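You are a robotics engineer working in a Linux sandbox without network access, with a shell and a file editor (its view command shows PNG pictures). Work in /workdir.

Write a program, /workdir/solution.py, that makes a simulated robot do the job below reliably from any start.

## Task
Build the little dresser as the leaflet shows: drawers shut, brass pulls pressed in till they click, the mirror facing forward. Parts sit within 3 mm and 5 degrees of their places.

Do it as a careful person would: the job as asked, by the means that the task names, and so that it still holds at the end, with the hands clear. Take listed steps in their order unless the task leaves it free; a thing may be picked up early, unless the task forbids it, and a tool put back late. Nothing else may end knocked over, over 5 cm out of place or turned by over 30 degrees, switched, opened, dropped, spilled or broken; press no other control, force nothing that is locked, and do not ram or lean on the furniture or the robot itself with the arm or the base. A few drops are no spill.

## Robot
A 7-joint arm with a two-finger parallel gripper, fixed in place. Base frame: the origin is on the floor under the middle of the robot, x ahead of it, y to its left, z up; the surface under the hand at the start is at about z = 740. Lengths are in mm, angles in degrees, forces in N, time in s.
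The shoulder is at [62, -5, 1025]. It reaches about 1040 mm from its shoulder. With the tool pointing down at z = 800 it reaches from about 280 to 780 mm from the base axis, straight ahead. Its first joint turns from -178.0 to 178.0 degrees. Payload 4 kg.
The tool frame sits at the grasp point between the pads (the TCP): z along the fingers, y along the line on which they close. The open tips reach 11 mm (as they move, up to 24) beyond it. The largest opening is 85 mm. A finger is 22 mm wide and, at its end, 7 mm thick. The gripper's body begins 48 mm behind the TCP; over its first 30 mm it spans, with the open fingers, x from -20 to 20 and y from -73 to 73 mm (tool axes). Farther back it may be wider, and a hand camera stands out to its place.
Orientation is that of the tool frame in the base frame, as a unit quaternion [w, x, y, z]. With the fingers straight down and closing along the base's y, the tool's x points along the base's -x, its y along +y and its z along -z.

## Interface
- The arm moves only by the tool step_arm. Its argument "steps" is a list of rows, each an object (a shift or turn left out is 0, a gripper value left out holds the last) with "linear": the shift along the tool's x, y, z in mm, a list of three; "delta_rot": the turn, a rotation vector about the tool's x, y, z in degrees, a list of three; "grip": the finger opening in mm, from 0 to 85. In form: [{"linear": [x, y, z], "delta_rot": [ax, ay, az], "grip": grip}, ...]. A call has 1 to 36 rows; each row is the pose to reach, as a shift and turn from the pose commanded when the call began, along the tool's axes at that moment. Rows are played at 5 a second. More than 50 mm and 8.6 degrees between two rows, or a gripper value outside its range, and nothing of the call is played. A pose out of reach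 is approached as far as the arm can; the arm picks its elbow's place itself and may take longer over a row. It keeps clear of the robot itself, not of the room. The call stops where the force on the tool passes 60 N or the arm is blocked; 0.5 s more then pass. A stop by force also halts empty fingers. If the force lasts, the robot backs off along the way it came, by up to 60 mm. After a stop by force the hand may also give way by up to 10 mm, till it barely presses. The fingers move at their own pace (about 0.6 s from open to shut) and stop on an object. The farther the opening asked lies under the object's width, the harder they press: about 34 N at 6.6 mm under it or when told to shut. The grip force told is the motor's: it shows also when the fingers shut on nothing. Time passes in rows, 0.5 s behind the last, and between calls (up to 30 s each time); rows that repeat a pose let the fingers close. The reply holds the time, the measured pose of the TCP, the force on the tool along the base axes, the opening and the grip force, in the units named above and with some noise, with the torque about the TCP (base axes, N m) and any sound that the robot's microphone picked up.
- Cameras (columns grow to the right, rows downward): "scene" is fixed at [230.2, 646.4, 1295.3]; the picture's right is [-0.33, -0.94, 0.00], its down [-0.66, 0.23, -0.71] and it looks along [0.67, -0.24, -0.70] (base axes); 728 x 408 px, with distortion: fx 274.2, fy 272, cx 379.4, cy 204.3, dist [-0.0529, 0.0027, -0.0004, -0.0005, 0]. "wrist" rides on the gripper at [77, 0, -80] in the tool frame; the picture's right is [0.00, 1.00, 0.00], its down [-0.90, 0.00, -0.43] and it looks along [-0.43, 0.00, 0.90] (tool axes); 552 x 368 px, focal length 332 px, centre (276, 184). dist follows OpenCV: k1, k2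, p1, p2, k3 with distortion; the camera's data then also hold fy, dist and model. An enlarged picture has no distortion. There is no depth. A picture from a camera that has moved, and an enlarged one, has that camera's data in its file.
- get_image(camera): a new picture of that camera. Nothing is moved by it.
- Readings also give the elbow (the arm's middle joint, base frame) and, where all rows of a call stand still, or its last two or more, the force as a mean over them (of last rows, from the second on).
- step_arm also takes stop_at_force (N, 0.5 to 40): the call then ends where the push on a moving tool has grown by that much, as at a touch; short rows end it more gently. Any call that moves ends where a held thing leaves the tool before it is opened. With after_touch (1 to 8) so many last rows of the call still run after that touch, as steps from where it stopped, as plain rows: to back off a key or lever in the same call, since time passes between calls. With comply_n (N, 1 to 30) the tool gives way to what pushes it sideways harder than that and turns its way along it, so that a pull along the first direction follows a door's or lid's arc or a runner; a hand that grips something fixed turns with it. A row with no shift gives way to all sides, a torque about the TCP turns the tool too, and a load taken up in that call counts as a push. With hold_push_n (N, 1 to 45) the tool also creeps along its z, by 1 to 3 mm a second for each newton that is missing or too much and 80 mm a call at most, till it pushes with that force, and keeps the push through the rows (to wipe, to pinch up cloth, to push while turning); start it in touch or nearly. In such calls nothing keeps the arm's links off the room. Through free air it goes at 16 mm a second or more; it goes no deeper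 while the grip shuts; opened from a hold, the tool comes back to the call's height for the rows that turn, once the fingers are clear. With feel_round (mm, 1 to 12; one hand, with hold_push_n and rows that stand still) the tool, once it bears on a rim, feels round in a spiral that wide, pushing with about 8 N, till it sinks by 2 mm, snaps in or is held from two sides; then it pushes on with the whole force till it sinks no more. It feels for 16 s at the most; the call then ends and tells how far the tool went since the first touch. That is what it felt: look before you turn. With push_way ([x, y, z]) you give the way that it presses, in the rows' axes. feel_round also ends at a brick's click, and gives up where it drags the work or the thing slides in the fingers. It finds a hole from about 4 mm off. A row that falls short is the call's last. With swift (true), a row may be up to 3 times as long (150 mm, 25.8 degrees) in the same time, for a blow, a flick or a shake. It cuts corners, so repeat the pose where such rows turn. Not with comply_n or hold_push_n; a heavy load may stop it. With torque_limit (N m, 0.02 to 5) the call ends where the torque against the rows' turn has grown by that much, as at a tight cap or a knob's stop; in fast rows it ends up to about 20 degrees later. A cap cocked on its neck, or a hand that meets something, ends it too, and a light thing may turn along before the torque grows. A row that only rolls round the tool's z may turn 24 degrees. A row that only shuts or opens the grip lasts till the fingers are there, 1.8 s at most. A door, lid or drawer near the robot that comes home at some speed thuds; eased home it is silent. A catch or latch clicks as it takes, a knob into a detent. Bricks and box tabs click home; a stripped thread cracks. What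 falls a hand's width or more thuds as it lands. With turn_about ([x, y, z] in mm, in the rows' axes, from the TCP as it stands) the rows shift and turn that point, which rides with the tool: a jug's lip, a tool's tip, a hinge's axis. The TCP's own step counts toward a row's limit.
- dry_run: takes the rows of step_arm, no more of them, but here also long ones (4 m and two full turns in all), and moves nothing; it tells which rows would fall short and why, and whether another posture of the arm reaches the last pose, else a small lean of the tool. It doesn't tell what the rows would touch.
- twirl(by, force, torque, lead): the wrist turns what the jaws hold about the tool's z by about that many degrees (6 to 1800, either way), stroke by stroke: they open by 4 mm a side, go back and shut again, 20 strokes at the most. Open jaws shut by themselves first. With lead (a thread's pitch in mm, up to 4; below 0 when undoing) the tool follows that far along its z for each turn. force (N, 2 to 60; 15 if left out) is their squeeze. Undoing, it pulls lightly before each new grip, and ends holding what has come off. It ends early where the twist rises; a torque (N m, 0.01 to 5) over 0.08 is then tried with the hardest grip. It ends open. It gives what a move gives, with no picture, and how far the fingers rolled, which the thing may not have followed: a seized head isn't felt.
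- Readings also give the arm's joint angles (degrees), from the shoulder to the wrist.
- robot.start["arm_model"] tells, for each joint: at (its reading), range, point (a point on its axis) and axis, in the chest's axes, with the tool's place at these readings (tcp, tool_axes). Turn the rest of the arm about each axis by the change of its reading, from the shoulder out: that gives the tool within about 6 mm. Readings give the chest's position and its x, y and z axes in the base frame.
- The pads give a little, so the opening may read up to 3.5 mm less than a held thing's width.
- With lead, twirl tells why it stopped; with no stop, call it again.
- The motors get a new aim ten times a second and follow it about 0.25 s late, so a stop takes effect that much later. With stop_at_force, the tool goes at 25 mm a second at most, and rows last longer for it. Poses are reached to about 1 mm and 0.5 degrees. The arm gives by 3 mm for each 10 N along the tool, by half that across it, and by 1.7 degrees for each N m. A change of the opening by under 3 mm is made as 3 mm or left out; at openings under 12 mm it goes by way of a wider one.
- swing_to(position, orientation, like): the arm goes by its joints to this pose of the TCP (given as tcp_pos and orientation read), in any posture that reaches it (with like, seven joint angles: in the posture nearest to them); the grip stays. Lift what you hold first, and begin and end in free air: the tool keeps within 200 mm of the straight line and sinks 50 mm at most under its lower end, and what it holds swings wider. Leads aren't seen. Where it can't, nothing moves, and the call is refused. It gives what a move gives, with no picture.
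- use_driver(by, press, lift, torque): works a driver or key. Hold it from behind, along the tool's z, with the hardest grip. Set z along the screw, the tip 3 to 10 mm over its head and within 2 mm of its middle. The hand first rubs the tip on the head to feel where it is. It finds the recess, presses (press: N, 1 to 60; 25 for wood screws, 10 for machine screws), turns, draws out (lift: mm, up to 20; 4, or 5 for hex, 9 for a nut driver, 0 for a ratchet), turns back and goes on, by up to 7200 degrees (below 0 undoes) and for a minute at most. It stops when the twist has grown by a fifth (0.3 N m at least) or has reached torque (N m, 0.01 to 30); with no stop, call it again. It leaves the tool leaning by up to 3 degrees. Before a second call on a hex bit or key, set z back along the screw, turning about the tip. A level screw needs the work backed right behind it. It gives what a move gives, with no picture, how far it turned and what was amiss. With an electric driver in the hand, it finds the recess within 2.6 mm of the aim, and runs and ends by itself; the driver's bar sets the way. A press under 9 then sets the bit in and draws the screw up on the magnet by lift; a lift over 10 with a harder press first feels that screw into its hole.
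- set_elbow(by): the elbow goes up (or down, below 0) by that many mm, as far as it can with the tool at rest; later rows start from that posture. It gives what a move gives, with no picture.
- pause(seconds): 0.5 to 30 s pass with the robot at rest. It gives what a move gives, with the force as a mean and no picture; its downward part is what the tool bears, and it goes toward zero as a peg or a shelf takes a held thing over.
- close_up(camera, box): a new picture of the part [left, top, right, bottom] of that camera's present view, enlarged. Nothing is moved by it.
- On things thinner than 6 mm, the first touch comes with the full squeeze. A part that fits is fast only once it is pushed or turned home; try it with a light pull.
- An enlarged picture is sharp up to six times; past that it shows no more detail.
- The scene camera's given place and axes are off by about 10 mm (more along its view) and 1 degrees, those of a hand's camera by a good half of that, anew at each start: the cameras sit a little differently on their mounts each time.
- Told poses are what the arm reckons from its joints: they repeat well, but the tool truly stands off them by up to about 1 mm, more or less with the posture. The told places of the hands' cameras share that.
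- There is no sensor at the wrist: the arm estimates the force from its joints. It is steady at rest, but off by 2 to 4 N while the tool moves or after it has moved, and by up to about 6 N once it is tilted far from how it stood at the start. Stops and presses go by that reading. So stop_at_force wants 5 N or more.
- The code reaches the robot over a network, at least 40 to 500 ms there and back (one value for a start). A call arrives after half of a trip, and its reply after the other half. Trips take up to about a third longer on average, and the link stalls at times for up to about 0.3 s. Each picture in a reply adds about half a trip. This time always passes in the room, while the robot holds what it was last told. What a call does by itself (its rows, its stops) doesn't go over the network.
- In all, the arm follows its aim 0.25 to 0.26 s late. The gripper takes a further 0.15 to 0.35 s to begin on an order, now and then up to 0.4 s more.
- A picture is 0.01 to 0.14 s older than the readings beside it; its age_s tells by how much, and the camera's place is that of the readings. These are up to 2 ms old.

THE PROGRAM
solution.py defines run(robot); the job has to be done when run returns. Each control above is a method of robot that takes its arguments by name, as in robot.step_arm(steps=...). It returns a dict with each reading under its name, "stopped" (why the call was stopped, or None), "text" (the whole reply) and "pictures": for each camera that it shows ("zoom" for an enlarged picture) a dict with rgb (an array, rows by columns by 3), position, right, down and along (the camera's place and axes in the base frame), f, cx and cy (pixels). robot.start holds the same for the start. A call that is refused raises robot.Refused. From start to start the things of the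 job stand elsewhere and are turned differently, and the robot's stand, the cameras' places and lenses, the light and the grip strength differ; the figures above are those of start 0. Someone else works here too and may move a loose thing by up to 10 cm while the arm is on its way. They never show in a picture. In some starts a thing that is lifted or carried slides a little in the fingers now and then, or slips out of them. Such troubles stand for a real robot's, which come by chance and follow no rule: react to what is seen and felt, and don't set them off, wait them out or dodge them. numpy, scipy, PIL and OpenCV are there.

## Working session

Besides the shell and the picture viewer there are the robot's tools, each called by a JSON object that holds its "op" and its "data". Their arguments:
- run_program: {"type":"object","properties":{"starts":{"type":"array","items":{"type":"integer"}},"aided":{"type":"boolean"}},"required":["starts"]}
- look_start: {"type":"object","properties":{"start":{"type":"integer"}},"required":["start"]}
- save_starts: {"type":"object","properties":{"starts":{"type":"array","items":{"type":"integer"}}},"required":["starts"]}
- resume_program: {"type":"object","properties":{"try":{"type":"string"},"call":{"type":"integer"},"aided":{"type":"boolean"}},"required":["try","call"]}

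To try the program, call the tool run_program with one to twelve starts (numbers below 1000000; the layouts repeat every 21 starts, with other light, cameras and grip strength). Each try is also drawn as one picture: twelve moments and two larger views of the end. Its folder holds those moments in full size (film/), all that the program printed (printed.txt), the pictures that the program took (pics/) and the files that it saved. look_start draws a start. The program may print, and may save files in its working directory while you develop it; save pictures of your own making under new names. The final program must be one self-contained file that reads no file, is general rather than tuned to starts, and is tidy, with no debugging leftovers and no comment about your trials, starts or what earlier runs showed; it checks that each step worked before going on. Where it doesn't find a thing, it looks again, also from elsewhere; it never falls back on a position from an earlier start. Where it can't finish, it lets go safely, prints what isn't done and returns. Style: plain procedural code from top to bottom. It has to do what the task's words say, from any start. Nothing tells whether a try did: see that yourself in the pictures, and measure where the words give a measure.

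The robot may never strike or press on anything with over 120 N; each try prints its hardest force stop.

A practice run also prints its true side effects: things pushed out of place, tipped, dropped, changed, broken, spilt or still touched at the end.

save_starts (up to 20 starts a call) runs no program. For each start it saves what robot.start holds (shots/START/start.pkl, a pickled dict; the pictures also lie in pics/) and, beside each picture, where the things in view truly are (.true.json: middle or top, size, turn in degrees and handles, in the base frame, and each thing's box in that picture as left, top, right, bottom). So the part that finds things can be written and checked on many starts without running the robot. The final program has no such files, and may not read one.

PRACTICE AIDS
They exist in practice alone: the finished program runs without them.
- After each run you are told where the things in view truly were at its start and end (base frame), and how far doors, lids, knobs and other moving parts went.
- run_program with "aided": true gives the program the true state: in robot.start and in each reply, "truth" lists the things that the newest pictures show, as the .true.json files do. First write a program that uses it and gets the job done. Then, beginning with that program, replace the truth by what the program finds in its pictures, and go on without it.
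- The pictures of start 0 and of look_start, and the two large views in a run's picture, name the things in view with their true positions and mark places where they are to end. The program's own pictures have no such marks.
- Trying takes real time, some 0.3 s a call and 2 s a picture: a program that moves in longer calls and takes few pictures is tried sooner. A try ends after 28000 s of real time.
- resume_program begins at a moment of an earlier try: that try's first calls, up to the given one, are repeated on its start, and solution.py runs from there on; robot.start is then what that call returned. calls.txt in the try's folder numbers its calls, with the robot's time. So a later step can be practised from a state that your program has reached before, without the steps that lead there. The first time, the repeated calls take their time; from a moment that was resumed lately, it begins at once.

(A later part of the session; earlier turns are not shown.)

```bash
cd /workdir && ls && ls dev runs && wc -l src/*.py && cat src/a_head.py src/b_parts.py
```

```text
dev
pics
runs
shots
solution.py
src
start0
dev:
base.py
cal0.npy
cal0.py
dims.py
e1.py
e2.py
e3.py
e4.py
e5.py
e6.py
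ed.py
fit0.png
fit1.png
fit2.png
fit3.png
fit4.png
fit5.png
fit6.png
fitk0.png
fitk1.png
fitk2.png
g1.png
g2.png
grid.py
kin.py
lib.py
mk.py
nav.py
ov0.png
ov1.png
overview.py
r1.py
r2.py
rect.py
t_arm.py
t_arm2.py
t_dbg.py
t_kin.py
t_lane.py
t_leaf.py
t_p.py
t_p2.py
t_plan.py
t_see.py
vis.py
wrap.py
x1.py
x_survey.py

runs:
002_start1
003_start0
004_start0
005_start0
006_start0
007_start3
008_start0
009_start0
010_start13
010_start16
010_start2
010_start4
010_start5
010_start8
011_start13
011_start16
011_start5
012_start0
012_start5
013_start0
013_start5
014_start5
015_start5
   71 src/a_head.py
   86 src/b_parts.py
  266 src/c_arm.py
  381 src/d_sight.py
   97 src/e_round.py
  178 src/f_plan.py
  242 src/g_job.py
 1321 total
"""Builds the little dresser from its kit, step by step as the leaflet shows.

Every thing of the kit has a model made of boxes.  The hand camera finds the things by their
colours and measures them by their edges; the same boxes keep the arm's ways clear.
Lengths are in mm, angles in degrees, forces in N.  A pose is a 4x4 matrix.
"""
from copy import deepcopy
from itertools import product
from types import SimpleNamespace

import cv2
import numpy as np
from scipy.optimize import least_squares
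from scipy.spatial.transform import Rotation


class Trouble(Exception):
    """A step could not be done."""


# ---------------------------------------------------------------- poses

def pose(shift=(0, 0, 0), turn=(0, 0, 0)):
    """The pose with this shift and rotation vector."""
    result = np.eye(4)
    result[:3, :3] = cv2.Rodrigues(np.radians(np.asarray(turn, float)))[0]
    result[:3, 3] = shift
    return result


def shift(x=0, y=0, z=0):
    return pose((x, y, z))


def turn(x=0, y=0, z=0):
    return pose(turn=(x, y, z))


def inverse(frame):
    return np.linalg.inv(frame)


def apply(frame, points):
    return np.asarray(points, float) @ frame[:3, :3].T + frame[:3, 3]


def offset(start, end):
    """The shift and rotation vector, in the axes of `start`, that lead from there to `end`."""
    step = inverse(start) @ end
    return np.r_[step[:3, 3], Rotation.from_matrix(step[:3, :3]).as_rotvec(degrees=True)]


def moved(frame, by):
    return frame @ pose(by[:3], by[3:])


def apart(start, end):
    """The distance and the angle between two poses."""
    by = offset(start, end)
    return np.linalg.norm(by[:3]), np.linalg.norm(by[3:])


def bearing(vector):
    return np.degrees(np.arctan2(vector[1], vector[0]))


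def downward(heading=0, lean=0):
    """Fingers down, the camera's side towards `heading`, the tips swung that way by `lean`."""
    return turn(z=heading) @ turn(x=180) @ turn(y=lean)


# ---------------------------------------------------------------- the kit

GREY, GREEN, RED, PALE, PURPLE, BRASS, GLASS = range(7)


def block(x0, x1, y0, y1, z0, z1, colour, holes=()):
    """A box less its holes, as rows of x0, x1, y0, y1, z0, z1 and colour."""
    boxes = [[*sorted((x0, x1)), *sorted((y0, y1)), z0, z1, colour]]
    for hole in holes:
        hole = np.sort(np.reshape(hole, (3, 2))).ravel()
        rest = []
        for box in boxes:
            if any(hole[i] >= box[i + 1] or hole[i + 1] <= box[i] for i in (0, 2, 4)):
                rest.append(box)
                continue
            for i in (4, 2, 0):
                if hole[i] > box[i]:
                    rest.append(box[:i + 1] + [hole[i]] + box[i + 2:])
                    box[i] = hole[i]
                if hole[i + 1] < box[i + 1]:
                    rest.append(box[:i] + [hole[i + 1]] + box[i + 1:])
                    box[i + 1] = hole[i + 1]
        boxes = rest
    return boxes


def side_panel(inward):
    return (block(-5, 5, -56, 64, 0, 128, RED, [(0, 6 * inward, 50.3, 57.3, -1, 129)])
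            + block(-5, 5, -48, 48, -14, 0, RED) + block(-5, 5, -38, 38, 128, 133, RED)
            + block(-3, 3, -36, 36, 133, 135, RED)
            + block(5 * inward, 12 * inward, -53.5, 47, 37, 42, PALE)
            + block(5 * inward, 12 * inward, -53.5, 47, 79.5, 84.5, PALE))


# In a part's own frame x runs along the dresser's width, y to its back and z up.
BOXES = {kind: np.array(boxes, float) for kind, boxes in {
    "plinth": block(-108, 108, -70, 70, -22, 0, GREEN,
                    [(x - 5.5, x + 5.5, -48.5, 48.5, -15, 1) for x in (-90.25, 90.25)]),
    "left side": side_panel(1),
    "right side": side_panel(-1),
    "back": block(-89.5, 89.5, -3, 3, 0, 127, PALE),
    "drawer": block(-93.7, 93.7, -9, 0, 0, 40, RED) + block(-78, 78, 0, 97, 0, 4, PURPLE)
    + block(-84, 84, 0, 103, 0, 32.4, PALE, [(-78, 78, -1, 97, -1, 33)]),
    "top": block(-105.8, 105.8, -69, 69, 0, 20, RED,
                 [(x - 6.5, x + 6.5, 30.5, 43.5, 8, 21) for x in (-70, 70)])
    + block(-43, 43, -11, 11, 20, 36, PURPLE),
    "pull": block(-8, 8, -14, 0, -8, 8, BRASS) + block(-3, 3, 0, 8, -3, 3, BRASS),
    "post": block(-6, 6, -6, 6, 0, 80, RED)
    + block(-6, 6, -7.5, 7.5, 80, 98, RED, [(-7, 7, -3.5, 3.5, 82, 99)]),
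    "mirror": block(-61, 61, -4, 4, 0, 100, RED, [(-53, 53, -5, -3, 8, 92)])
    + block(-53, 53, -4, -3, 8, 92, GLASS)
    + block(-79, -61, -3, 3, 56, 68, BRASS) + block(61, 79, -3, 3, 56, 68, BRASS),
    "rack": block(-120, 120, -98, 98, 0, 20, PALE,
                  [(x - half, x + half, -93, 93, 6, 21)
                   for x, half in ((96, 5.85), (32, 5.85), (-32, 4), (-96, 5))]),
    "post holder": block(-45, 45, -20, 20, 0, 16, PALE,
                         [(x - 6.9, x + 6.9, -6.9, 6.9, 4, 17) for x in (-25, 25)]),
    "pull holder": block(-60, 60, -18, 18, 0, 12, PALE,
                         [(x - 8.35, x + 8.35, -12, 3.3, 7, 13) for x in (-40, 0, 40)]),
    "leaflet": block(-210, 210, 0, 12, 0, 297, GREY) + block(50, 148, -1, 0, 18, 83, RED)
    + block(-128, -78, -1, 0, 22, 65, RED) + block(-185, -120, -1, 0, 210, 238, GREEN),
}.items()}

# How the things that stand free rest on the table.
RESTING = {"plinth": shift(z=22), "leaflet": shift(z=7) @ turn(x=-30)}

# Where the parts wait in their stands, and where they go on the plinth.
STOCK = {
    "rack": {"right side": shift(96, -2, 20), "left side": shift(32, -2, 20),
             "back": pose((-32, 0, 6), (0, 0, 90)), "mirror": pose((-96, 0, 6), (0, 0, 90))},
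    "post holder": {"post 1": shift(-25, 0, 4), "post 2": shift(25, 0, 4)},
    "pull holder": {"pull 1": shift(-40, 3, 15), "pull 2": shift(0, 3, 15),
                    "pull 3": shift(40, 3, 15)},
}
LEVELS = (0, 42.2, 84.7)
PLACES = {"plinth": np.eye(4), "left side": shift(x=-90.25), "right side": shift(x=90.25),
          "back": shift(y=53.8), "top": shift(z=128), "mirror": shift(0, 37, 162),
          "post 1": shift(-70, 37, 136), "post 2": shift(70, 37, 136),
          **{f"drawer {i + 1}": shift(0, -56, z) for i, z in enumerate(LEVELS)},
          **{f"pull {i + 1}": shift(0, -65, z + 21) for i, z in enumerate(LEVELS)}}


def kind_of(name):
    return name.rstrip(" 123")
```

```bash
cd /workdir && cat src/c_arm.py src/d_sight.py
```

```text
# ---------------------------------------------------------------- the arm and its ways

UPPER_ARM, FOREARM, HAND = 420.8, 314.4, 309.5
LOWEST = np.array([-175, -126, -175, 12, -175, -117, -175])
HIGHEST = np.array([175, 126, 175, 145, 175, 117, 175])
MAST = np.array([-110, 175])
SWIVELS = np.arange(-80.0, 81, 10)
MOUNT = shift(77, 0, -80) @ turn(y=-25.5) @ turn(z=90)

state = SimpleNamespace()


def begin(robot):
    """Sets up what the program knows at the start."""
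    state.robot = robot
    state.reply = robot.start
    state.aim = measured()
    state.opening = 85
    state.shoulder = np.array(robot.start["chest position"]) + (60, 0, 0)
    state.table = 740.0
    state.camera_error = np.eye(4)
    state.unseen = 220
    state.poses = {}
    state.riders = {"plinth": {}, **deepcopy(STOCK)}
    state.held = None
    state.grasp = None
    state.random = np.random.default_rng(0)


def measured():
    w, x, y, z = state.reply["orientation"]
    return pose(state.reply["tcp_pos"], Rotation.from_quat((x, y, z, w)).as_rotvec(degrees=True))


def tips(opening):
    """How far the finger tips stand out beyond the TCP."""
    return np.sqrt(57.15 ** 2 - (opening / 2 - 5.5) ** 2) - 32.7


def hand_boxes(opening):
    pad, tip = opening / 2, tips(opening)
    boxes = (block(-20, 20, -73, 73, -78, tip - 62, GREY) + block(-30, 30, -66, 66, -100, -78, GREY)
             + block(-38, 38, -38, 38, -160, -100, GREY) + block(-46, 46, -46, 46, -355, -160, GREY)
             + block(0, 80, -46, 46, -190, -150, GREY))
    for side in (-1, 1):
        boxes += (block(-11, 11, side * pad, side * (pad + 8), tip - 20, tip, GREY)
                  + block(-13.5, 13.5, side * pad, side * (pad + 20), tip - 38, tip - 20, GREY)
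                  + block(-19.5, 19.5, side * pad, side * min(pad + 42, 74), tip - 62, tip - 38, GREY))
    return np.array(boxes + block(38, 100, -22, 22, -115, -68, GREY))


def about(axis, angles):
    return Rotation.from_euler(axis, np.reshape(angles, (-1, 1))).as_matrix()


def links(joints):
    """The axes of the upper arm and of the forearm for rows of joint angles."""
    q = np.radians(np.atleast_2d(joints)).T
    upper = about("z", q[0]) @ about("y", q[1])
    return upper, upper @ about("z", -q[2]) @ about("y", q[3])


def tool_at(joints):
    """The tool's poses for rows of joint angles."""
    q = np.radians(np.atleast_2d(joints)).T
    upper, fore = links(joints)
    hand = fore @ about("z", -q[4]) @ about("y", q[5]) @ about("z", np.pi - q[6])
    tools = np.tile(np.eye(4), (len(hand), 1, 1))
    tools[:, :3, :3] = hand
    tools[:, :3, 3] = state.shoulder + (UPPER_ARM * upper + FOREARM * fore + HAND * hand)[:, :, 2]
    return tools


def off_mast(joints):
    """How far the arm's middle line stays from the mast on the robot's stand."""
    upper, fore = links(joints)
    elbow = UPPER_ARM * upper[:, None, :2, 2]
    shares = np.linspace(0, 1, 9)[:, None]
    line = np.concatenate([shares * elbow, elbow + shares * FOREARM * fore[:, None, :2, 2]], 1)
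    return np.linalg.norm(line - MAST, axis=2).min(1)


def joints_for(tool):
    """The joint angles for a pose, a row for each swivel, and their margins to the limits."""
    wrist = tool[:3, 3] - HAND * tool[:3, 2] - state.shoulder
    bend = (wrist @ wrist - UPPER_ARM ** 2 - FOREARM ** 2) / (2 * UPPER_ARM * FOREARM)
    q3 = np.radians(SWIVELS)
    q4 = np.full(len(q3), np.arccos(np.clip(bend, -1, 1)))
    x, y = FOREARM * np.sin(q4) * np.cos(q3), -FOREARM * np.sin(q4) * np.sin(q3)
    z = UPPER_ARM + FOREARM * np.cos(q4)
    out = np.sqrt(np.maximum(x ** 2 + z ** 2 - wrist[2] ** 2, 0))
    q2 = np.arctan2(out, wrist[2]) - np.arctan2(x, z)
    q1 = np.arctan2(wrist[1], wrist[0]) - np.arctan2(y, out)
    shoulder = np.degrees([q1, q2, q3, q4]).T
    hand = links(shoulder)[1].transpose(0, 2, 1) @ tool[:3, :3]
    q5 = -np.arctan2(hand[:, 1, 2], hand[:, 0, 2])
    q6 = np.arccos(np.clip(hand[:, 2, 2], -1, 1))
    q7 = np.arctan2(hand[:, 2, 1], hand[:, 2, 0])
    joints = np.c_[shoulder, np.degrees([q5, q6, q7]).T]
    margin = np.minimum.reduce([np.minimum(joints - LOWEST, HIGHEST - joints).min(1), joints[:, 5],
                                (out - 100) / 4, (off_mast(joints) - 90) / 2])
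    return joints, margin - 30 * max(bend - 1, 0)


def posture(*tools):
    """The joint angles for the first pose, in the swivel that suits all the poses, and its ease."""
    joints, margins = zip(*(joints_for(tool) for tool in tools))
    ease = np.minimum(np.min(margins, 0), 25) - 0.08 * np.abs(SWIVELS)
    ease[np.ptp(joints, axis=0).max(1) > 120] = -99
    best = ease.argmax()
    return joints[0][best], ease[best]


def solids(frames, boxes):
    """The middles, axes and half sizes of the boxes at each of the frames."""
    frames = np.reshape(frames, (-1, 4, 4))
    low, high = boxes[:, 0:6:2], boxes[:, 1:6:2]
    middles = (low + high) / 2 @ frames[:, :3, :3].transpose(0, 2, 1) + frames[:, None, :3, 3]
    return (middles.reshape(-1, 3), np.repeat(frames[:, :3, :3], len(boxes), 0),
            np.tile((high - low) / 2, (len(frames), 1)))


def obstacles(without=()):
    """The table, the robot's foot and all known things but the held one."""
    fixed = block(*(state.shoulder[[0, 0, 1, 1]] + (-60, 60, -60, 60)), 0, 1090, GREY)
    if "table" not in without:
        fixed += block(-2000, 2000, -2000, 2000, 0, state.table + state.unseen, GREY)
    found = [solids(np.eye(4), np.array(fixed))]
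    found += [solids(frame, BOXES[kind_of(name)]) for name, frame in state.poses.items()
              if name != state.held and name not in without]
    return [np.concatenate(column) for column in zip(*found)]


def clearance(frames, boxes, others):
    """For each frame, how far the boxes stay from the other solids; told up to 40 mm."""
    middle, axes, half = solids(frames, boxes)
    gaps = np.full(len(middle), 40.0)
    local = np.einsum("ijk,jkl->ijl", middle[:, None] - others[0], others[1])
    rough = np.linalg.norm(np.maximum(np.abs(local) - others[2], 0), axis=2)
    i, j = np.nonzero(rough - np.linalg.norm(half, axis=1)[:, None] < 40)
    own = axes[i].transpose(0, 2, 1) @ others[1][j]
    plain = np.broadcast_to(np.eye(3), own.shape)
    across = np.cross(own[:, :, None], plain[:, None]).reshape(-1, 9, 3)
    across /= np.maximum(np.linalg.norm(across, axis=2, keepdims=True), 1e-3)
    ways = np.concatenate([own, plain, across], 1)
    room = (np.abs(ways @ local[i, j, :, None]) - np.abs(ways) @ others[2][j, :, None]
            - np.abs(ways @ own.transpose(0, 2, 1)) @ half[i, :, None])
    np.minimum.at(gaps, i, room.max((1, 2)))
    return gaps.reshape(-1, len(boxes)).min(1)


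def room_along(tools, others):
    """The clearance of the hand and of what it holds at each of these poses."""
    gaps = clearance(tools, hand_boxes(state.opening), others)
    if state.held:
        gaps = np.minimum(gaps, clearance(tools @ state.grasp, BOXES[kind_of(state.held)], others))
    return gaps


def heed(reply, aim):
    """Takes in the reply to a move; tells whether the move ran to its end."""
    state.reply = reply
    state.aim = measured() if reply["stopped"] else aim
    return not reply["stopped"]


def settle():
    heed(state.robot.pause(seconds=0.6), state.aim)


def grip(opening):
    """Opens or shuts the fingers with the tool at rest; tells how wide they stand then."""
    heed(state.robot.step_arm(steps=3 * [{"grip": opening}]), state.aim)
    state.opening = max(opening, state.reply["gripper_width"])
    return state.reply["gripper_width"]


def slide(goal, pace=20.0, **options):
    """Moves the tool straight to a pose, `pace` mm a row; tells whether nothing stopped it."""
    while True:
        by = offset(state.aim, goal)
        count = int(max(np.linalg.norm(by[:3]) / pace, np.linalg.norm(by[3:]) / 4) + 1)
        shares = np.minimum(np.arange(1, min(count, 33) + 3), min(count, 33)) / count
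        rows = [{"linear": list(share * by[:3]), "delta_rot": list(share * by[3:])}
                for share in shares]
        if not heed(state.robot.step_arm(steps=rows, **options), moved(state.aim, shares[-1] * by)):
            return False
        if count <= 33:
            return True


def waypoint(tool, height, reach):
    """The pose raised to a height and drawn in to a reach."""
    result = tool.copy()
    out = tool[:2, 3] - state.shoulder[:2]
    result[:2, 3] -= out * max(1 - reach / np.linalg.norm(out), 0)
    result[2, 3] = max(tool[2, 3], height)
    return result


def route(start, end):
    """Postures that lead from one to the other, as clear of all things as can be."""
    others = obstacles()
    ends = tool_at([start, end])
    gaps = room_along(ends, others)
    routes = [[start, end]]
    for height, reach in product((930, 1000, 1070, 1140, 1210), (800, 600, 500, 420)):
        raised = []
        for joints, tool in zip((start, end), ends):
            options, margins = joints_for(waypoint(tool, height, reach))
            cost = np.abs(options - joints).max(1) - 3 * np.minimum(margins, 10)
            raised.append([options[cost.argmin()]] if margins[cost.argmin()] > 3 else [])
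        routes += [[start, *raised[0], *raised[1], end]] if all(raised) else []
        routes += [[start, *one, end] for one in raised if one]
    routes += [[start, np.r_[(start[0] + end[0]) / 2, 20, 0, 80, 0, 70, (start[6] + end[6]) / 2], end]]
    routes.sort(key=lambda way: np.linalg.norm(np.diff(way, axis=0), axis=1).sum())
    best, best_share = None, 0.1
    for way in routes:
        path = np.concatenate([np.linspace(a, b, int(np.abs(b - a).max() / 2.5) + 3)
                               for a, b in zip(way, way[1:])])
        if off_mast(path).min() < min(88, off_mast(start)[0] - 5):
            continue
        tools = tool_at(path)
        gone = np.linalg.norm(tools[:, None, :3, 3] - ends[:, :3, 3], axis=2)
        need = np.clip((0.7 * gaps + 0.15 * gone).min(1), 3, 35)
        share = (room_along(tools, others) / need).min()
        if share > best_share:
            best, best_share = way, share
        if share >= 1:
            break
    return best


def swing(tool, joints):
    """Moves to a nearby pose by the joints, or else straight."""
    x, y, z, w = Rotation.from_matrix(tool[:3, :3]).as_quat()
    try:
        reply = state.robot.swing_to(position=list(tool[:3, 3]), orientation=[w, x, y, z],
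                                     like=list(joints))
        arrived = heed(reply, tool)
    except state.robot.Refused:
        arrived = slide(tool)
    if not arrived:
        raise Trouble(f"the arm was stopped on its way: {state.reply['stopped']}")


def travel(goal, *later):
    """Takes the tool through free air to a pose, in a posture that also reaches the later ones.

    Tells whether there was a clear way.
    """
    end, ease = posture(goal, *later)
    way = route(np.array(state.reply["joint angles"]), end) if ease > 0 else None
    if way is None:
        return False
    stops = []
    for a, b in zip(way, way[1:]):
        count = int(np.ceil(np.abs((b - a) / (40, 30, 40, 40, 40, 40, 90)).max() - 0.05))
        stops += list(np.linspace(a, b, count + 1)[1:])
    for joints in stops[:-1]:
        swing(tool_at(joints)[0], joints)
    swing(goal, end)
    settle()
    return True


# ---------------------------------------------------------------- seeing

# Each colour as a line of points (log red/green, log green/blue), with the table's grey at zero.
HUES = {GREY: [(-0.01, 0), (0.03, 0.04)], GREEN: [(-0.11, 0.06), (-0.45, 0.25)],
        RED: [(0.36, 0.1), (0.58, 0.3), (0.68, 0.6), (0.85, 1.4)],
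        PALE: [(0.17, 0.26), (0.27, 0.42), (0.36, 0.4), (0.42, 0.6)],
        PURPLE: [(0.4, -0.15), (1.2, -0.3)], BRASS: [(0.17, 0.6), (0.3, 1.0), (0.45, 1.7)]}


def colour_table():
    """How likely each colour is, over a grid of hues in steps of 0.02 from -1."""
    grid = np.stack(np.meshgrid(*2 * [np.arange(150) * 0.02 - 1], indexing="ij"), 2)
    distance = []
    for line in HUES.values():
        points = np.concatenate([np.linspace(a, b, 20) for a, b in zip(line, line[1:])])
        distance.append(np.linalg.norm((grid[:, :, None] - points) * (1, 0.7), axis=3).min(2))
    likely = np.exp((np.min(distance, 0) - distance) / 0.025)
    likely /= likely.sum(0)
    return np.stack([*likely, np.full((150, 150), 0.5)], 2).astype(np.float32)


def box_edges(boxes):
    """Points on the outer edges and colour borders: places, ways, ways out, and edge numbers."""
    def colour_at(points):
        inside = ((points[:, None] > boxes[:, 0:6:2]) & (points[:, None] < boxes[:, 1:6:2])).all(2)
        return np.where(inside.any(1), boxes[inside.argmax(1), 6], -1)

    found = []
    for box, axis, i, j in product(boxes, range(3), (0, 1), (0, 1)):
        u, v = (axis + 1) % 3, (axis + 2) % 3
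        low, high = box[2 * axis] + 1, box[2 * axis + 1] - 1
        count = int((high - low) / 1.5)
        points = np.zeros((max(count, 0), 3))
        points[:, axis] = low + (np.arange(count) + 0.5) / max(count, 1) * (high - low)
        points[:, u], points[:, v] = box[2 * u + i], box[2 * v + j]
        corners = np.array([0.3 * (a * np.eye(3)[u] + b * np.eye(3)[v])
                            for a, b in product((-1, 1), repeat=2)])
        around = np.array([colour_at(points + corner) for corner in corners])
        filled = (around >= 0).sum(0)
        keep = (filled == 1) | ((filled < 4) & (around > box[6]).any(0))
        found.append(np.c_[points, np.tile(np.eye(3)[axis], (len(points), 1)),
                           (around < 0).T @ corners][keep])
    points, ways, outward = np.split(np.concatenate(found), 3, axis=1)
    numbers = np.unique(np.c_[points * (1 - ways), outward].round(1), axis=0, return_inverse=True)[1]
    return points, ways, outward, numbers.ravel()


COLOUR_TABLE = colour_table()
EDGES = {kind: box_edges(boxes) for kind, boxes in BOXES.items()}


def hues(rgb):
    logs = np.log(cv2.GaussianBlur(rgb.astype(np.float32), (0, 0), 0.7) + 6)
    return logs[..., :2] - logs[..., 1:]


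def white_of(rgb):
    """The hue of the grey things in a picture."""
    all_hues = hues(rgb)[rgb.min(2) > 50]
    white = np.array([0, 0.05])
    for width in (0.12, 0.08, 0.05):
        white = np.median(all_hues[np.abs(all_hues - white).max(1) < width], 0)
    return white


def project(view, points):
    """The pixels of points that are given in the camera's frame."""
    return view.centre + view.focus * points[..., :2] / np.maximum(points[..., 2:], 1)


def view_of(shot):
    """A picture with its camera, its colours and its gradients; the fingers are blanked out."""
    told = pose(shot["position"])
    told[:3, :3] = Rotation.from_matrix(np.c_[shot["right"], shot["down"], shot["along"]]).as_matrix()
    view = SimpleNamespace(told=told, tool=told @ inverse(MOUNT), focus=shot["f"], rgb=shot["rgb"],
                           centre=np.array([shot["cx"], shot["cy"]]) - 0.5)
    covered = np.zeros(view.rgb.shape[:2], np.uint8)
    for box in hand_boxes(state.reply["gripper_width"]):
< truncated lines 345-353 >
...iew.rgb.astype(np.float32), (0, 0), 0.6)
    level = cv2.GaussianBlur(smooth.mean(2), (0, 0), 6)[..., None] + 25
    view.slopes = [cv2.Scharr(smooth, -1, *order) / 32 / level * view.free[..., None]
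                   for order in ((1, 0), (0, 1))]
    return view


def look(box=None):
    """A view from the hand camera, or an enlarged part of it."""
    if box is None:
        view = view_of(state.robot.get_image(camera="wrist")["pictures"]["wrist"])
    else:
        view = view_of(state.robot.close_up(camera="wrist", box=box)["pictures"]["zoom"])
    state.aim = view.tool
    if state.held:
        state.poses[state.held] = view.tool @ state.grasp
    return view


def camera_of(view):
    return view.told @ state.camera_error


def pixels_of(view, points):
    return project(view, apply(inverse(camera_of(view)), points))


def pixel_index(view, pixels):
    """Row and column of the nearest pixels; those outside fall on the blanked border."""
    spots = np.clip(np.rint(pixels), 0, np.array(view.free.shape[::-1]) - 1).astype(int)
    return spots[..., 1], spots[..., 0]


def cast(eye, points, things):
    """Where rays from the eye through the points first hit (1 is at the point), and what colour."""
    rays = points - eye
    first = np.where(rays[:, 2] < 0, (state.table - 2 - eye[2]) / np.minimum(rays[:, 2], -1e-6), 1e6)
    colour = np.full(len(rays), GREY)
    for name, frame in things.items():
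        boxes = BOXES[kind_of(name)]
        start, ways = apply(inverse(frame), eye), rays @ frame[:3, :3] + 1e-9
        low, high = ((boxes[:, i:6:2] - start) / ways[:, None] for i in (0, 1))
        enter, leave = np.minimum(low, high).max(2), np.maximum(low, high).min(2)
        enter[(enter >= leave) | (enter < 0)] = np.inf
        nearer = enter.min(1) < first
        first[nearer], colour[nearer] = enter.min(1)[nearer], boxes[enter.argmin(1), 6][nearer]
    return first, colour


def things_near(point, distance=260):
    return {name: frame for name, frame in state.poses.items()
            if np.linalg.norm(frame[:2, 3] - point[:2]) < distance or name == state.held}


def edge_lines(name, things, view, reach):
    """Short search lines across those edges of one of the things that should show in a view.

    Along each line, `evidence` tells how well an edge between the expected colours shows.
    """
    points, ways, outward, numbers = EDGES[kind_of(name)]
    camera, frame = camera_of(view), things[name]
    seen = apply(inverse(camera) @ frame, points)
    pixels = project(view, seen)
    along = project(view, apply(inverse(camera) @ frame, points + ways)) - pixels
    length = np.linalg.norm(along, axis=1) + 1e-9
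    spaced = np.diff(np.floor(np.cumsum(np.minimum(length * 1.5 / 5, 1))), prepend=0) > 0
    keep = np.nonzero(spaced & view.free[pixel_index(view, pixels)] & (seen[:, 2] > 30))[0]
    keep = keep[cast(camera[:3, 3], apply(frame, (points + outward)[keep]), things)[0] > 0.999]
    if len(keep) < 4:
        return None
    seen, pixels, along = seen[keep], pixels[keep], along[keep] / length[keep, None]
    edge = numbers[keep] + 1000 * list(things).index(name)
    normal = along[:, ::-1] * (-1, 1)

    probes = pixels + np.array([-3.5, -1.2, 1.2, 3.5])[:, None, None] * normal
    rays = np.c_[(probes.reshape(-1, 2) - view.centre) / view.focus, np.ones(4 * len(keep))]
    beyond_a, a, b, beyond_b = cast(camera[:3, 3], apply(camera, rays), things)[1].reshape(4, -1)
    stride = 0.5 if reach <= 8 else 1.0
    steps = np.arange(-int(reach), int(reach) + 0.1, stride)
    spots = (pixels[:, None] + steps[:, None] * normal[:, None]).astype(np.float32)
    gx, gy = (sum(cv2.remap(slope, (spots + by * along[:, None]).astype(np.float32), None,
                            cv2.INTER_LINEAR) for by in (-1.5, 0, 1.5)) / 3 for slope in view.slopes)
    across = np.linalg.norm(gx * normal[:, None, :1] + gy * normal[:, None, 1:], axis=2)
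    strength = across ** 3 / ((gx ** 2 + gy ** 2).sum(2) + 1e-6)
    before, after = (pixel_index(view, spots + by * normal[:, None]) for by in (-2, 2))
    a0, a1, b0, b1 = (view.colours[(*at, colour[:, None])] for colour in (a, b) for at in (before, after))
    border = np.maximum(a0 * (1 - a1) * (a != GREY)[:, None], b1 * (1 - b0) * (b != GREY)[:, None])
    agreement = np.where((a == b)[:, None], 0.5 * np.maximum(a0, a1), border)
    evidence = strength / (strength + 0.05) * (0.15 + 0.85 * agreement)
    keep = (a != b) | ((a == beyond_a) & (b == beyond_b))
    return SimpleNamespace(view=view, steps=steps, **{key: value[keep] for key, value in dict(
        seen=seen, pixels=pixels, normal=normal, edge=edge,
        strength=strength, evidence=evidence, border=a != b).items()})


def sensitivity(lines, pivot):
    """How many pixels each edge point moves along its line per mm and per degree at the pivot."""
    x, y, z = lines.seen.T
    nx, ny = lines.normal.T
    to_pivot = inverse(pivot) @ camera_of(lines.view)
    way = (np.c_[nx, ny, -(nx * x + ny * y) / z] * (lines.view.focus / z)[:, None]) @ to_pivot[:3, :3].T
    return np.c_[way, np.radians(np.cross(apply(to_pivot, lines.seen), way))]


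def nearest_edges(lines, width):
    """For each line the offset of the likeliest edge, and how much it counts."""
    left, middle, right = lines.strength[:, :-2], lines.strength[:, 1:-1], lines.strength[:, 2:]
    worth = lines.evidence[:, 1:-1] * ((middle >= left) & (middle > right))
    best = np.arange(len(worth)), (worth / (1 + (lines.steps[1:-1] / width) ** 2)).argmax(1)
    fine = 0.5 * (left - right)[best] / np.minimum((left - 2 * middle + right)[best], -1e-9)
    return lines.steps[1:-1][best[1]] + np.clip(fine, -1, 1) * np.diff(lines.steps)[0], worth[best]


def with_riders(name, frame):
    """A thing's pose, with those of the parts that are in it or on it."""
    return {name: frame, **{part: frame @ place for part, place in state.riders.get(name, {}).items()}}


def note(name, frame):
    """Notes where a thing is; what rides on it goes along."""
    state.poses.update(with_riders(name, frame))
    for stand, riders in state.riders.items():
        if name in riders:
            riders[name] = inverse(state.poses[stand]) @ frame


def middle_of(name, frame):
    return apply(frame, EDGES[kind_of(name)][0].mean(0))


def fit(name, frame, views, spread, pivot=None):
    """Fits a thing's edges to the views, from a guess that may be off by `spread` at the pivot.

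    Gives the pose, the share of the expected edges that were found there, and the matches.
    """
    pivot = frame if pivot is None else pivot
    spread = np.array(spread, float)
    error = np.zeros(6)

    def lines_now(scale):
        group = with_riders(name, moved(pivot, error) @ inverse(pivot) @ frame)
        things = {**things_near(frame[:3, 3]), **group}
        doubt = 2.5 * scale * (spread[:3].max() + 1.5 * spread[3:].max())
        found = [edge_lines(part, things, view, np.clip(doubt * view.focus / np.linalg.norm(
            middle_of(part, place) - view.told[:3, 3]), 5, 60))
            for part, place in group.items() for view in views]
        return [(lines, sensitivity(lines, moved(pivot, error))) for lines in found
                if lines and len(lines.seen)]

    for scale in (1, 0.6, 0.3, 0.12):
        trials = state.random.normal(size=(1200, 6)) * spread * scale
        trials[:300] *= 0.3
        score = -0.5 * (((error + trials) / spread) ** 2).sum(1)
        for lines, slope in lines_now(scale):
            moves = slope @ trials.T
            width = np.maximum(0.3 * moves.std(1), 0.8)[:, None, None]
            fade = 1 + ((lines.steps[:, None] - lines.steps) / width) ** 2
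            cells = np.rint((moves - lines.steps[0]) / np.diff(lines.steps)[0]).astype(int)
            score += 2 * np.take_along_axis((lines.evidence[:, None] / fade).max(2),
                                            np.clip(cells, 0, len(lines.steps) - 1), 1).sum(0)
        error += trials[np.argsort(-score)[:4]].mean(0)

    for width in (2.5, 1.5, 1.2):
        matches = [(lines, slope, *nearest_edges(lines, width)) for lines, slope in lines_now(0)]
        if not matches:
            return frame, 0, []
        slope, gap, worth = (np.concatenate(column) for column in list(zip(*matches))[1:])
        scale = np.concatenate([m[0].view.focus / m[0].seen[:, 2] for m in matches])
        noise = np.hypot(0.5, 0.25 * scale)
        # Each edge may be off as a whole, by its rounding or its lighting.
        edge = np.unique(np.concatenate([m[0].edge for m in matches]), return_inverse=True)[1]
        terms = np.c_[slope, np.eye(edge.max() + 1)[edge] * np.hypot(0.2, 0.2 * scale)[:, None]]
        firmness = np.r_[spread ** -2, np.ones(edge.max() + 1)]
        step = np.zeros(6)
        for _ in range(5):
            weight = 4 * worth / (1 + ((gap - slope @ step) / (width * noise)) ** 2) ** 2
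            step = np.linalg.solve(terms.T * weight @ terms + np.diag(firmness), terms.T @ (weight * gap)
                                   - firmness * np.pad(error, (0, edge.max() + 1)))[:6]
        error += step
    border = np.concatenate([m[0].border for m in matches])
    hit = (np.abs(gap - slope @ step) < 2.2 * noise) & (worth > np.where(border, 0.15, 0.08))
    counts = np.where(border, 1, 0.3)
    return moved(pivot, error) @ inverse(pivot) @ frame, counts @ hit / (counts.sum() + 2), matches


def colour_match(name, frame, view, moves=np.zeros((1, 3)), rays=300):
    """How well a view shows the colours of a thing at this pose, for each of some small shifts."""
    things = with_riders(name, frame)
    targets = []
    for part, place in things.items():
        boxes = BOXES[kind_of(part)]
        picks = boxes[state.random.integers(len(boxes), size=rays // len(things))]
        targets.append(apply(place, state.random.uniform(picks[:, 0:6:2] - 8, picks[:, 1:6:2] + 8)))
    targets = np.concatenate(targets)
    colour = cast(camera_of(view)[:3, 3], targets, things)[1]
    middle = middle_of(name, frame)
    pixels = pixels_of(view, targets) + (pixels_of(view, middle + moves) - pixels_of(view, middle))[:, None]
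    weight = (colour != GLASS) / np.maximum(np.bincount(colour)[colour], rays / 12)
    return view.colours[(*pixel_index(view, pixels), colour)] @ weight / max(weight.sum(), 2)


def best_view(point, views):
    """The view that shows the surroundings of a point most freely."""
    ring = point + 70 * np.array(list(product((-1, -0.4, 0.4, 1), (-1, -0.4, 0.4, 1), (0,))))
    return max(views, key=lambda view: view.free[pixel_index(view, pixels_of(view, ring))].mean()
               - np.linalg.norm(view.told[:3, 3] - point) / 3000)


def search(name, views, around, radius):
    """A few poses on the table, best first, at which the views show the colours of a thing."""
    rest = RESTING.get(kind_of(name), np.eye(4))
    middle = middle_of(name, rest)
    group = with_riders(name, rest)
    own = np.setdiff1d(np.concatenate([BOXES[kind_of(part)][:, 6] for part in group]), (GREY, GLASS))
    others = obstacles(without=[*group, "table", "leaflet"])
    square = np.array(list(product(np.linspace(-1, 1, 9), np.linspace(-1, 1, 9), (0,))))
    found = []
    for x, y in product(np.arange(-radius, radius + 1, 50), repeat=2):
        spot = np.array([around[0] + x, around[1] + y, state.table + middle[2]])
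        if (not 180 < np.linalg.norm((spot - state.shoulder)[:2]) < 950
                or clearance(shift(*spot), np.array([[-1, 1, -1, 1, -99, 1]]), others) < 0):
            continue
        view = best_view(spot, views)
        at = pixel_index(view, pixels_of(view, spot + max(35, middle[2]) * square))
        if (view.colours[at][:, own.astype(int)].sum(1) * view.free[at]).mean() > 0.08:
            for yaw in range(0, 360, 10):
                frame = shift(*spot) @ turn(z=yaw) @ shift(*-middle) @ rest
                scores = colour_match(name, frame, view, 24 * square)
                found.append((scores.max(), shift(*24 * square[scores.argmax()]) @ frame))
    distinct = []
    for score, frame in sorted(found, key=lambda entry: -entry[0]):
        if score < 0.55 or len(distinct) == 4:
            break
        if (all(d > 40 or a > 35 for d, a in (apart(frame, other) for other in distinct))
                and clearance(frame, BOXES[kind_of(name)], others) > -12):
            distinct.append(frame)
    return distinct


def face_right_way(name, view):
    """Turns the noted top or pull holder half round if its holes or pins show on the other side."""
    def fitness(frame):
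        if name == "top":
            holes = pixels_of(view, apply(frame, list(product((-72, -68, 68, 72), (35, 39), (20,)))))
            return -view.rgb[pixel_index(view, holes)][view.free[pixel_index(view, holes)], 0].mean()
        heads = apply(frame, list(product((-46, -34, -6, 6, 34, 46), (-10, -7), (16,))))
        return view.colours[pixel_index(view, pixels_of(view, heads))][:, BRASS].mean()

    if name in ("top", "pull holder"):
        note(name, max(state.poses[name], state.poses[name] @ turn(z=180), key=fitness))


def find(name, views, around, radius):
    """Looks for a thing on the table and notes its pose; tells whether it was found."""
    best_merit, best = 0.9 if name == "leaflet" else 1.25, None
    for frame in search(name, views, around, radius):
        view = best_view(middle_of(name, frame), views)
        for spread in ((6, 6, 2, 0.4, 0.4, 4), (2, 2, 2, 0.4, 0.4, 1.5)):
            frame, share, _ = fit(name, frame, [view], spread)
        merit = share + colour_match(name, frame, view, rays=2000)[0]
        if merit > best_merit:
            best_merit, best = merit, (frame, view)
    if best:
        note(name, best[0])
        face_right_way(name, best[1])
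    return best is not None


def solve_camera(sightings, plinth):
    """The camera's error on its mount and the plinth's pose that suit the fits of all views."""
    def misses(x):
        found = []
        for frame, (lines, _, gap, worth) in sightings:
            to_camera = inverse(moved(lines.view.told, x[:6])) @ moved(plinth, x[6:])
            seen = apply(to_camera @ inverse(frame) @ camera_of(lines.view), lines.seen)
            miss = ((project(lines.view, seen) - lines.pixels) * lines.normal).sum(1) - gap
            found.append(miss * np.sqrt(worth))
        return found

    spread = np.array([3, 3, 3, 0.3, 0.3, 0.3, 20, 20, 0.5, 0.03, 0.03, 5])
    x = least_squares(lambda x: np.concatenate([*misses(x), x / spread]), np.zeros(12),
                      loss="soft_l1", f_scale=0.7).x
    return moved(np.eye(4), x[:6]), moved(plinth, x[6:]), max(np.median(np.abs(m)) for m in misses(x))


def upright(frame):
    return shift(*frame[:3, 3]) @ turn(z=bearing(frame[:3, 0]))


def resting(name, frame):
    """The nearest pose in which the thing rests on the table."""
    return (shift(z=state.table - frame[2, 3]) @ upright(frame)
            @ RESTING.get(kind_of(name), np.eye(4)))
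```

```bash
cd /workdir && cat src/e_round.py src/f_plan.py
```

```text
# ---------------------------------------------------------------- looking round

LOOSE = ("plinth", "drawer 1", "drawer 2", "drawer 3", "top", "rack", "post holder", "pull holder",
         "leaflet")


def viewpoint(point, heading, slant, distance):
    """The tool's pose from which the camera looks at a point, `slant` off the vertical."""
    tool = downward(heading, slant + 25.5)
    camera = tool @ MOUNT
    return shift(*(point - distance * camera[:3, 2] - camera[:3, 3])) @ tool


def views_from(tools, most=99):
    """Views from the first of these poses that the arm can get to."""
    views = []
    for tool in tools:
        if (len(views) < most and posture(tool)[1] > 3
                and room_along(tool[None], obstacles())[0] > 20 and travel(tool)):
            views.append(look())
    return views


def views_of(point, distance, most):
    """A few views of a point from above."""
    outward = bearing(point - state.shoulder)
    return views_from([viewpoint(point, outward + heading, slant, distance) for heading, slant in (
        (0, 0), (50, -10), (0, 20), (-50, -10), (0, -25), (30, 30), (-30, 30), (90, -25))], most)


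def survey():
    """Sweeps the camera over the table until all things of the kit are found."""
    views = []
    for azimuths in (np.linspace(-45, 85, 5), np.linspace(-70, 110, 7)):
        for reach, slant, order in ((420, -5, 1), (720, 25, -1)):
            views += views_from([viewpoint(
                apply(turn(z=azimuth), (reach, 0, state.table)) + state.shoulder * (1, 1, 0),
                azimuth, slant, 530) for azimuth in azimuths[::order]])
        missing = [name for name in LOOSE
                   if name not in state.poses and not find(name, views, state.shoulder, 900)]
        if not missing:
            break
    if set(missing) - {"leaflet"}:
        raise Trouble(f"not found: {', '.join(missing)}")
    state.unseen = 0
    return views


def find_again(name):
    """Looks for a thing that is no longer where it was."""
    before = state.poses[name]
    middle = middle_of(name, before)
    views = []
    for distance, most, radius in ((480, 1, 150), (540, 3, 300)):
        views += views_of(middle, distance, most)
        if views and find(name, views, middle, radius):
            if name == "plinth" and apart(before, state.poses[name])[1] > 90 and len(state.riders[name]) == 0:
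                note(name, state.poses[name] @ turn(z=180))
            return
    raise Trouble(f"the {name} is not to be found")


def calibrate():
    """Finds how the camera sits on the hand, from views of the plinth from all sides."""
    for _ in range(3):
        plinth = resting("plinth", state.poses["plinth"])
        outward = bearing(plinth[:3, 3] - state.shoulder)
        views = views_from([viewpoint(
            apply(shift(*plinth[:3, 3]) @ turn(z=outward), (x, y, 0)), outward + heading, slant, distance)
            for heading, slant, distance, x, y in (
                (130, 0, 320, 0, 0), (90, -25, 350, 0, -50), (45, 0, 290, -50, 40),
                (0, 15, 310, 50, -60), (0, -25, 400, 0, 70), (-45, -25, 350, -60, -40),
                (-90, 5, 300, 60, 30), (-130, -15, 330, 0, 0), (-60, -20, 200, -30, -50),
                (0, -20, 190, 50, 40), (60, -20, 200, -40, 50))])
        sightings = []
        for view in views:
            frame = fit("plinth", plinth, [view], (9, 9, 5, 0.8, 0.8, 1.5))[0]
            frame, share, matches = fit("plinth", frame, [view], (2, 2, 2, 0.5, 0.5, 0.5))
            if share > 0.5:
                sightings.append((frame, matches[0]))
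        if len(sightings) >= max(4, len(views) - 1):
            error, plinth, miss = solve_camera(sightings, plinth)
            if miss < 0.6:
                state.camera_error = error
                return note("plinth", resting("plinth", plinth))
        find_again("plinth")
    raise Trouble("the views of the plinth do not agree")


def refine(name, views, spread=(2.5, 2.5, 0.7, 0.15, 0.15, 1)):
    """Measures a thing on the table anew; tells whether it is still about where it was."""
    frame, share, _ = fit(name, resting(name, state.poses[name]), views, spread)
    if share > 0.5:
        note(name, frame)
    return share > 0.5


# ---------------------------------------------------------------- planning

HOVER = 75
STEPS = ("right side", "left side", "back", "drawer 1", "drawer 2", "drawer 3", "top",
         "pull 1", "pull 2", "pull 3", "post 1", "post 2", "mirror")


def holds(spot, heading, alongs, leans, foot=None):
    """Tool poses in a part's frame, from either end of it, each with its drawbacks as a cost.

    The camera should see the part's near `foot`: how far out and how high that is, and how far
    out the camera has to be for it.
    """
    found = []
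    for end, along, lean in product((0, 180), alongs, leans):
        hold = shift(x=along, z=spot[2]) @ downward(0, lean)
        cost = 0.08 * abs(along) + 0.12 * abs(lean)
        if foot:
            camera = hold @ MOUNT
            _, down, ahead = apply(inverse(camera), (foot[0], 0, foot[1]))
            cost += min(max(foot[2] - camera[0, 3], 0)
                        + 2 * max(-np.degrees(down / ahead) - 27, 0), 20)
        found.append((shift(*spot[:2]) @ turn(z=heading + end) @ hold, cost))
    return found


def pull_holds(front, below, leans):
    """Holds on a pull's head: the pads end `front` behind the pin and reach `below` its axis."""
    found = []
    for lean in leans:
        tool = downward(-90, -lean)
        fore, rear = apply(tool, [(-11, 0, tips(16)), (11, 0, tips(16))])
        found.append((shift(y=-front - fore[1], z=-below - rear[2]) @ tool, 0.4 * (lean - leans[0])))
    return found


def handling(width, opening, lift, holds, hosts, looks, way=(0, 0, 1), turns=((0, 0, 0),), first=None):
    """How a part is handled.

    It is `width` thick between the fingers and comes free of its stand after `lift`.  `hosts`
    tells which parts take it in, and at which of its points.  It goes home against `way`, with a
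    look at each of the distances in `looks`, and sits the same after each of the `turns`.
    `first` are the holds for taking it up, where those differ.
    """
    return SimpleNamespace(width=width, opening=opening, lift=lift, holds=holds, hosts=hosts,
                           looks=looks, way=np.array(way), turns=[turn(*by) for by in turns],
                           first=first or holds)


LEANS = range(-40, 41, 5)
EITHER_WAY = ((0, 0, 0), (0, 0, 180))
SIDE = handling(10, 26, 14, holds((0, 4, 128), 90, range(-20, 31, 10), LEANS, (60, 0, 78)),
                {"plinth": (0, 0, 0)}, (40, 19))
HANDLING = {
    "left side": SIDE, "right side": SIDE,
    "back": handling(6, 34, 14, holds((0, 0, 120), 0, range(20, 61, 10), LEANS, (89.5, 0, 107)),
                     {"left side": (-89.5, 0, 128), "right side": (89.5, 0, 128)}, (155, 133),
                     turns=EITHER_WAY),
    "drawer": handling(9, 25, 40, holds((0, -4.5, 35), 0, range(-20, 21, 10), LEANS[3:-3], (80, 32, 0)),
                       {"left side": (-85, 0, 16), "right side": (85, 0, 16)}, (110,), (0, -1, 0)),
    "top": handling(22, 40, 20, holds((0, 0, 46), 0, (0,), (0,)),
                    {"left side": (-90, 0, 4), "right side": (90, 0, 4)}, (25, 11)),
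    "pull": handling(16, 22, 10, pull_holds(1, 7.5, (16, 20, 24)), {"drawer": (0, 0, 0)}, (30, 12),
                     (0, -1, 0), [(0, roll, 0) for roll in (0, -20, 20, -40, 40)],
                     pull_holds(-5, 2.4, (0, 4, 8))),
    "post": handling(12, 26, 12, holds((0, 0, 92), 90, (0,), LEANS, (7.5, 0, 30)),
                     {"top": (0, 0, 12)}, (40, 17), turns=EITHER_WAY),
    "mirror": handling(8, 30, 14, holds((0, 0, 100), 0, range(0, 46, 9), LEANS, (66, 0, 84)),
                       {"post 1": (-70, 0, 70), "post 2": (70, 0, 70)}, (92, 78, 22)),
}


def stand_of(name):
    """The thing that the part waits in or sits on, or else the part itself."""
    return next((stand for stand, riders in state.riders.items() if name in riders), name)


def hosts_of(name):
    hosts = HANDLING[kind_of(name)].hosts
    return {name.replace("pull", host) if host == "drawer" else host: at for host, at in hosts.items()}


def place_of(name):
    """Where a part belongs, going by where the parts that take it in truly stand."""
    place = upright(state.poses["plinth"]) @ PLACES[name]
    points = np.array([apply(inverse(place) @ state.poses[host] @ inverse(PLACES[host]) @ PLACES[name], at)
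                       for host, at in hosts_of(name).items()])
    miss = (points - list(hosts_of(name).values())).mean(0)
    return place @ pose(miss, (0, 0, bearing(points[-1] - points[0])))


def on_way_in(name, out):
    """The part's pose `out` mm before its place; a drawer floats midway between its runners."""
    return place_of(name) @ shift(*(out * HANDLING[kind_of(name)].way + (0, 0, 2.2 * ("drawer" in name))))


def picking(name, frame, hold):
    """The tool's poses above a part, on it, and with the part lifted."""
    tool = frame @ hold
    return [tool @ shift(z=-HOVER), tool, shift(z=HANDLING[kind_of(name)].lift + 20) @ tool]


def placing(name, hold):
    """The tool's poses before a part's place, on the way in, at home, and drawn back."""
    tools = [on_way_in(name, share * HANDLING[kind_of(name)].looks[0]) @ hold for share in (1, 0.5, 0)]
    return tools + [tools[-1] @ shift(z=-HOVER)]


def merit_of(name, tools, others, least_room=0.3):
    """How easily and how clear of the other things the hand gets to these poses; 0 at best."""
    ease = posture(*tools)[1]
    if ease < 1:
        return ease - 100
    room = clearance(np.array(tools), hand_boxes(HANDLING[kind_of(name)].opening), others).min()
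    return min(ease, 12) - 12 + 2 * (min(room, 5) - 5) - 100 * (room < least_room)


def lane_merit(name, source):
    """How clear of the other things the part is on its way in; 0 at best."""
    frames = [on_way_in(name, out) for out in np.linspace(0, HANDLING[kind_of(name)].looks[0], 12)]
    others = obstacles(without=[source, "plinth", *state.riders["plinth"]])
    room = clearance(np.array(frames), BOXES[kind_of(name)], others).min()
    return min(room - 8, 0) - 100 * (room < 2.5)


def plan(name, source):
    """How best to bring `source` to the place of `name`: with one hold, or else with two."""
    how = HANDLING[kind_of(name)]
    others, own = obstacles(without=[source]), solids(np.eye(4), BOXES[kind_of(name)])
    takes = [(merit_of(name, picking(name, upright(state.poses[source]), hold), others), cost, hold)
             for hold, cost in how.first if clearance(hold, hand_boxes(0)[-1:], own)[0] > 3]
    puts = [(merit_of(name, placing(name, spin @ hold), others) - 0.02 * apart(spin, np.eye(4))[1] % 3.6,
             cost, hold, spin) for (hold, cost), spin in product(how.holds, how.turns)
            if clearance(hold, hand_boxes(0)[-1:], own)[0] > 3]
    plans = [(take + put - cost, hold, hold, spin)
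             for take, cost, first in takes for put, _, hold, spin in puts if hold is first]
    if kind_of(name) in ("pull", "mirror"):
        take, _, first = max(takes, key=lambda entry: entry[0] - entry[1] / 4)
        plans += [(take + put - cost - 14, first, hold, spin)
                  for put, cost, hold, spin in puts if hold[:3, 1] @ first[:3, 1] > 0]
    merit, first, hold, spin = max(plans, key=lambda entry: entry[0])
    return SimpleNamespace(merit=merit + lane_merit(name, source), source=source, first=first,
                           hold=hold, spin=spin)


def choose_part(name):
    """Gives the name to the best of the like parts that are left, and tells the plan for it."""
    left = [part for part in STEPS[STEPS.index(name):] if kind_of(part) == kind_of(name)]
    best = max((plan(name, part) for part in left), key=lambda one: one.merit)
    for table in (state.poses, *state.riders.values()):
        table.update({b: table.pop(a) for a, b in {name: best.source, best.source: name}.items()
                      if a in table})
    return best


def move_to_stand(name, stand, frame):
    """Notes that a part has left the stand that it was in, and where it is now."""
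    state.riders.get(stand_of(name), {}).pop(name, None)
    if stand:
        state.riders[stand][name] = None
    note(name, frame)


def choose_front():
    """The plinth is the same from both sides: makes that one the front which suits the arm."""
    poses, riders = state.poses, state.riders
    merits = {}
    for flip in (0, 180):
        state.poses, state.riders = deepcopy((poses, riders))
        note("plinth", poses["plinth"] @ turn(z=flip))
        merits[flip] = 0
        for name in STEPS:
            merits[flip] += choose_part(name).merit
            move_to_stand(name, "plinth", place_of(name))
    state.poses, state.riders = poses, riders
    note("plinth", poses["plinth"] @ turn(z=max(merits, key=merits.get)))
```

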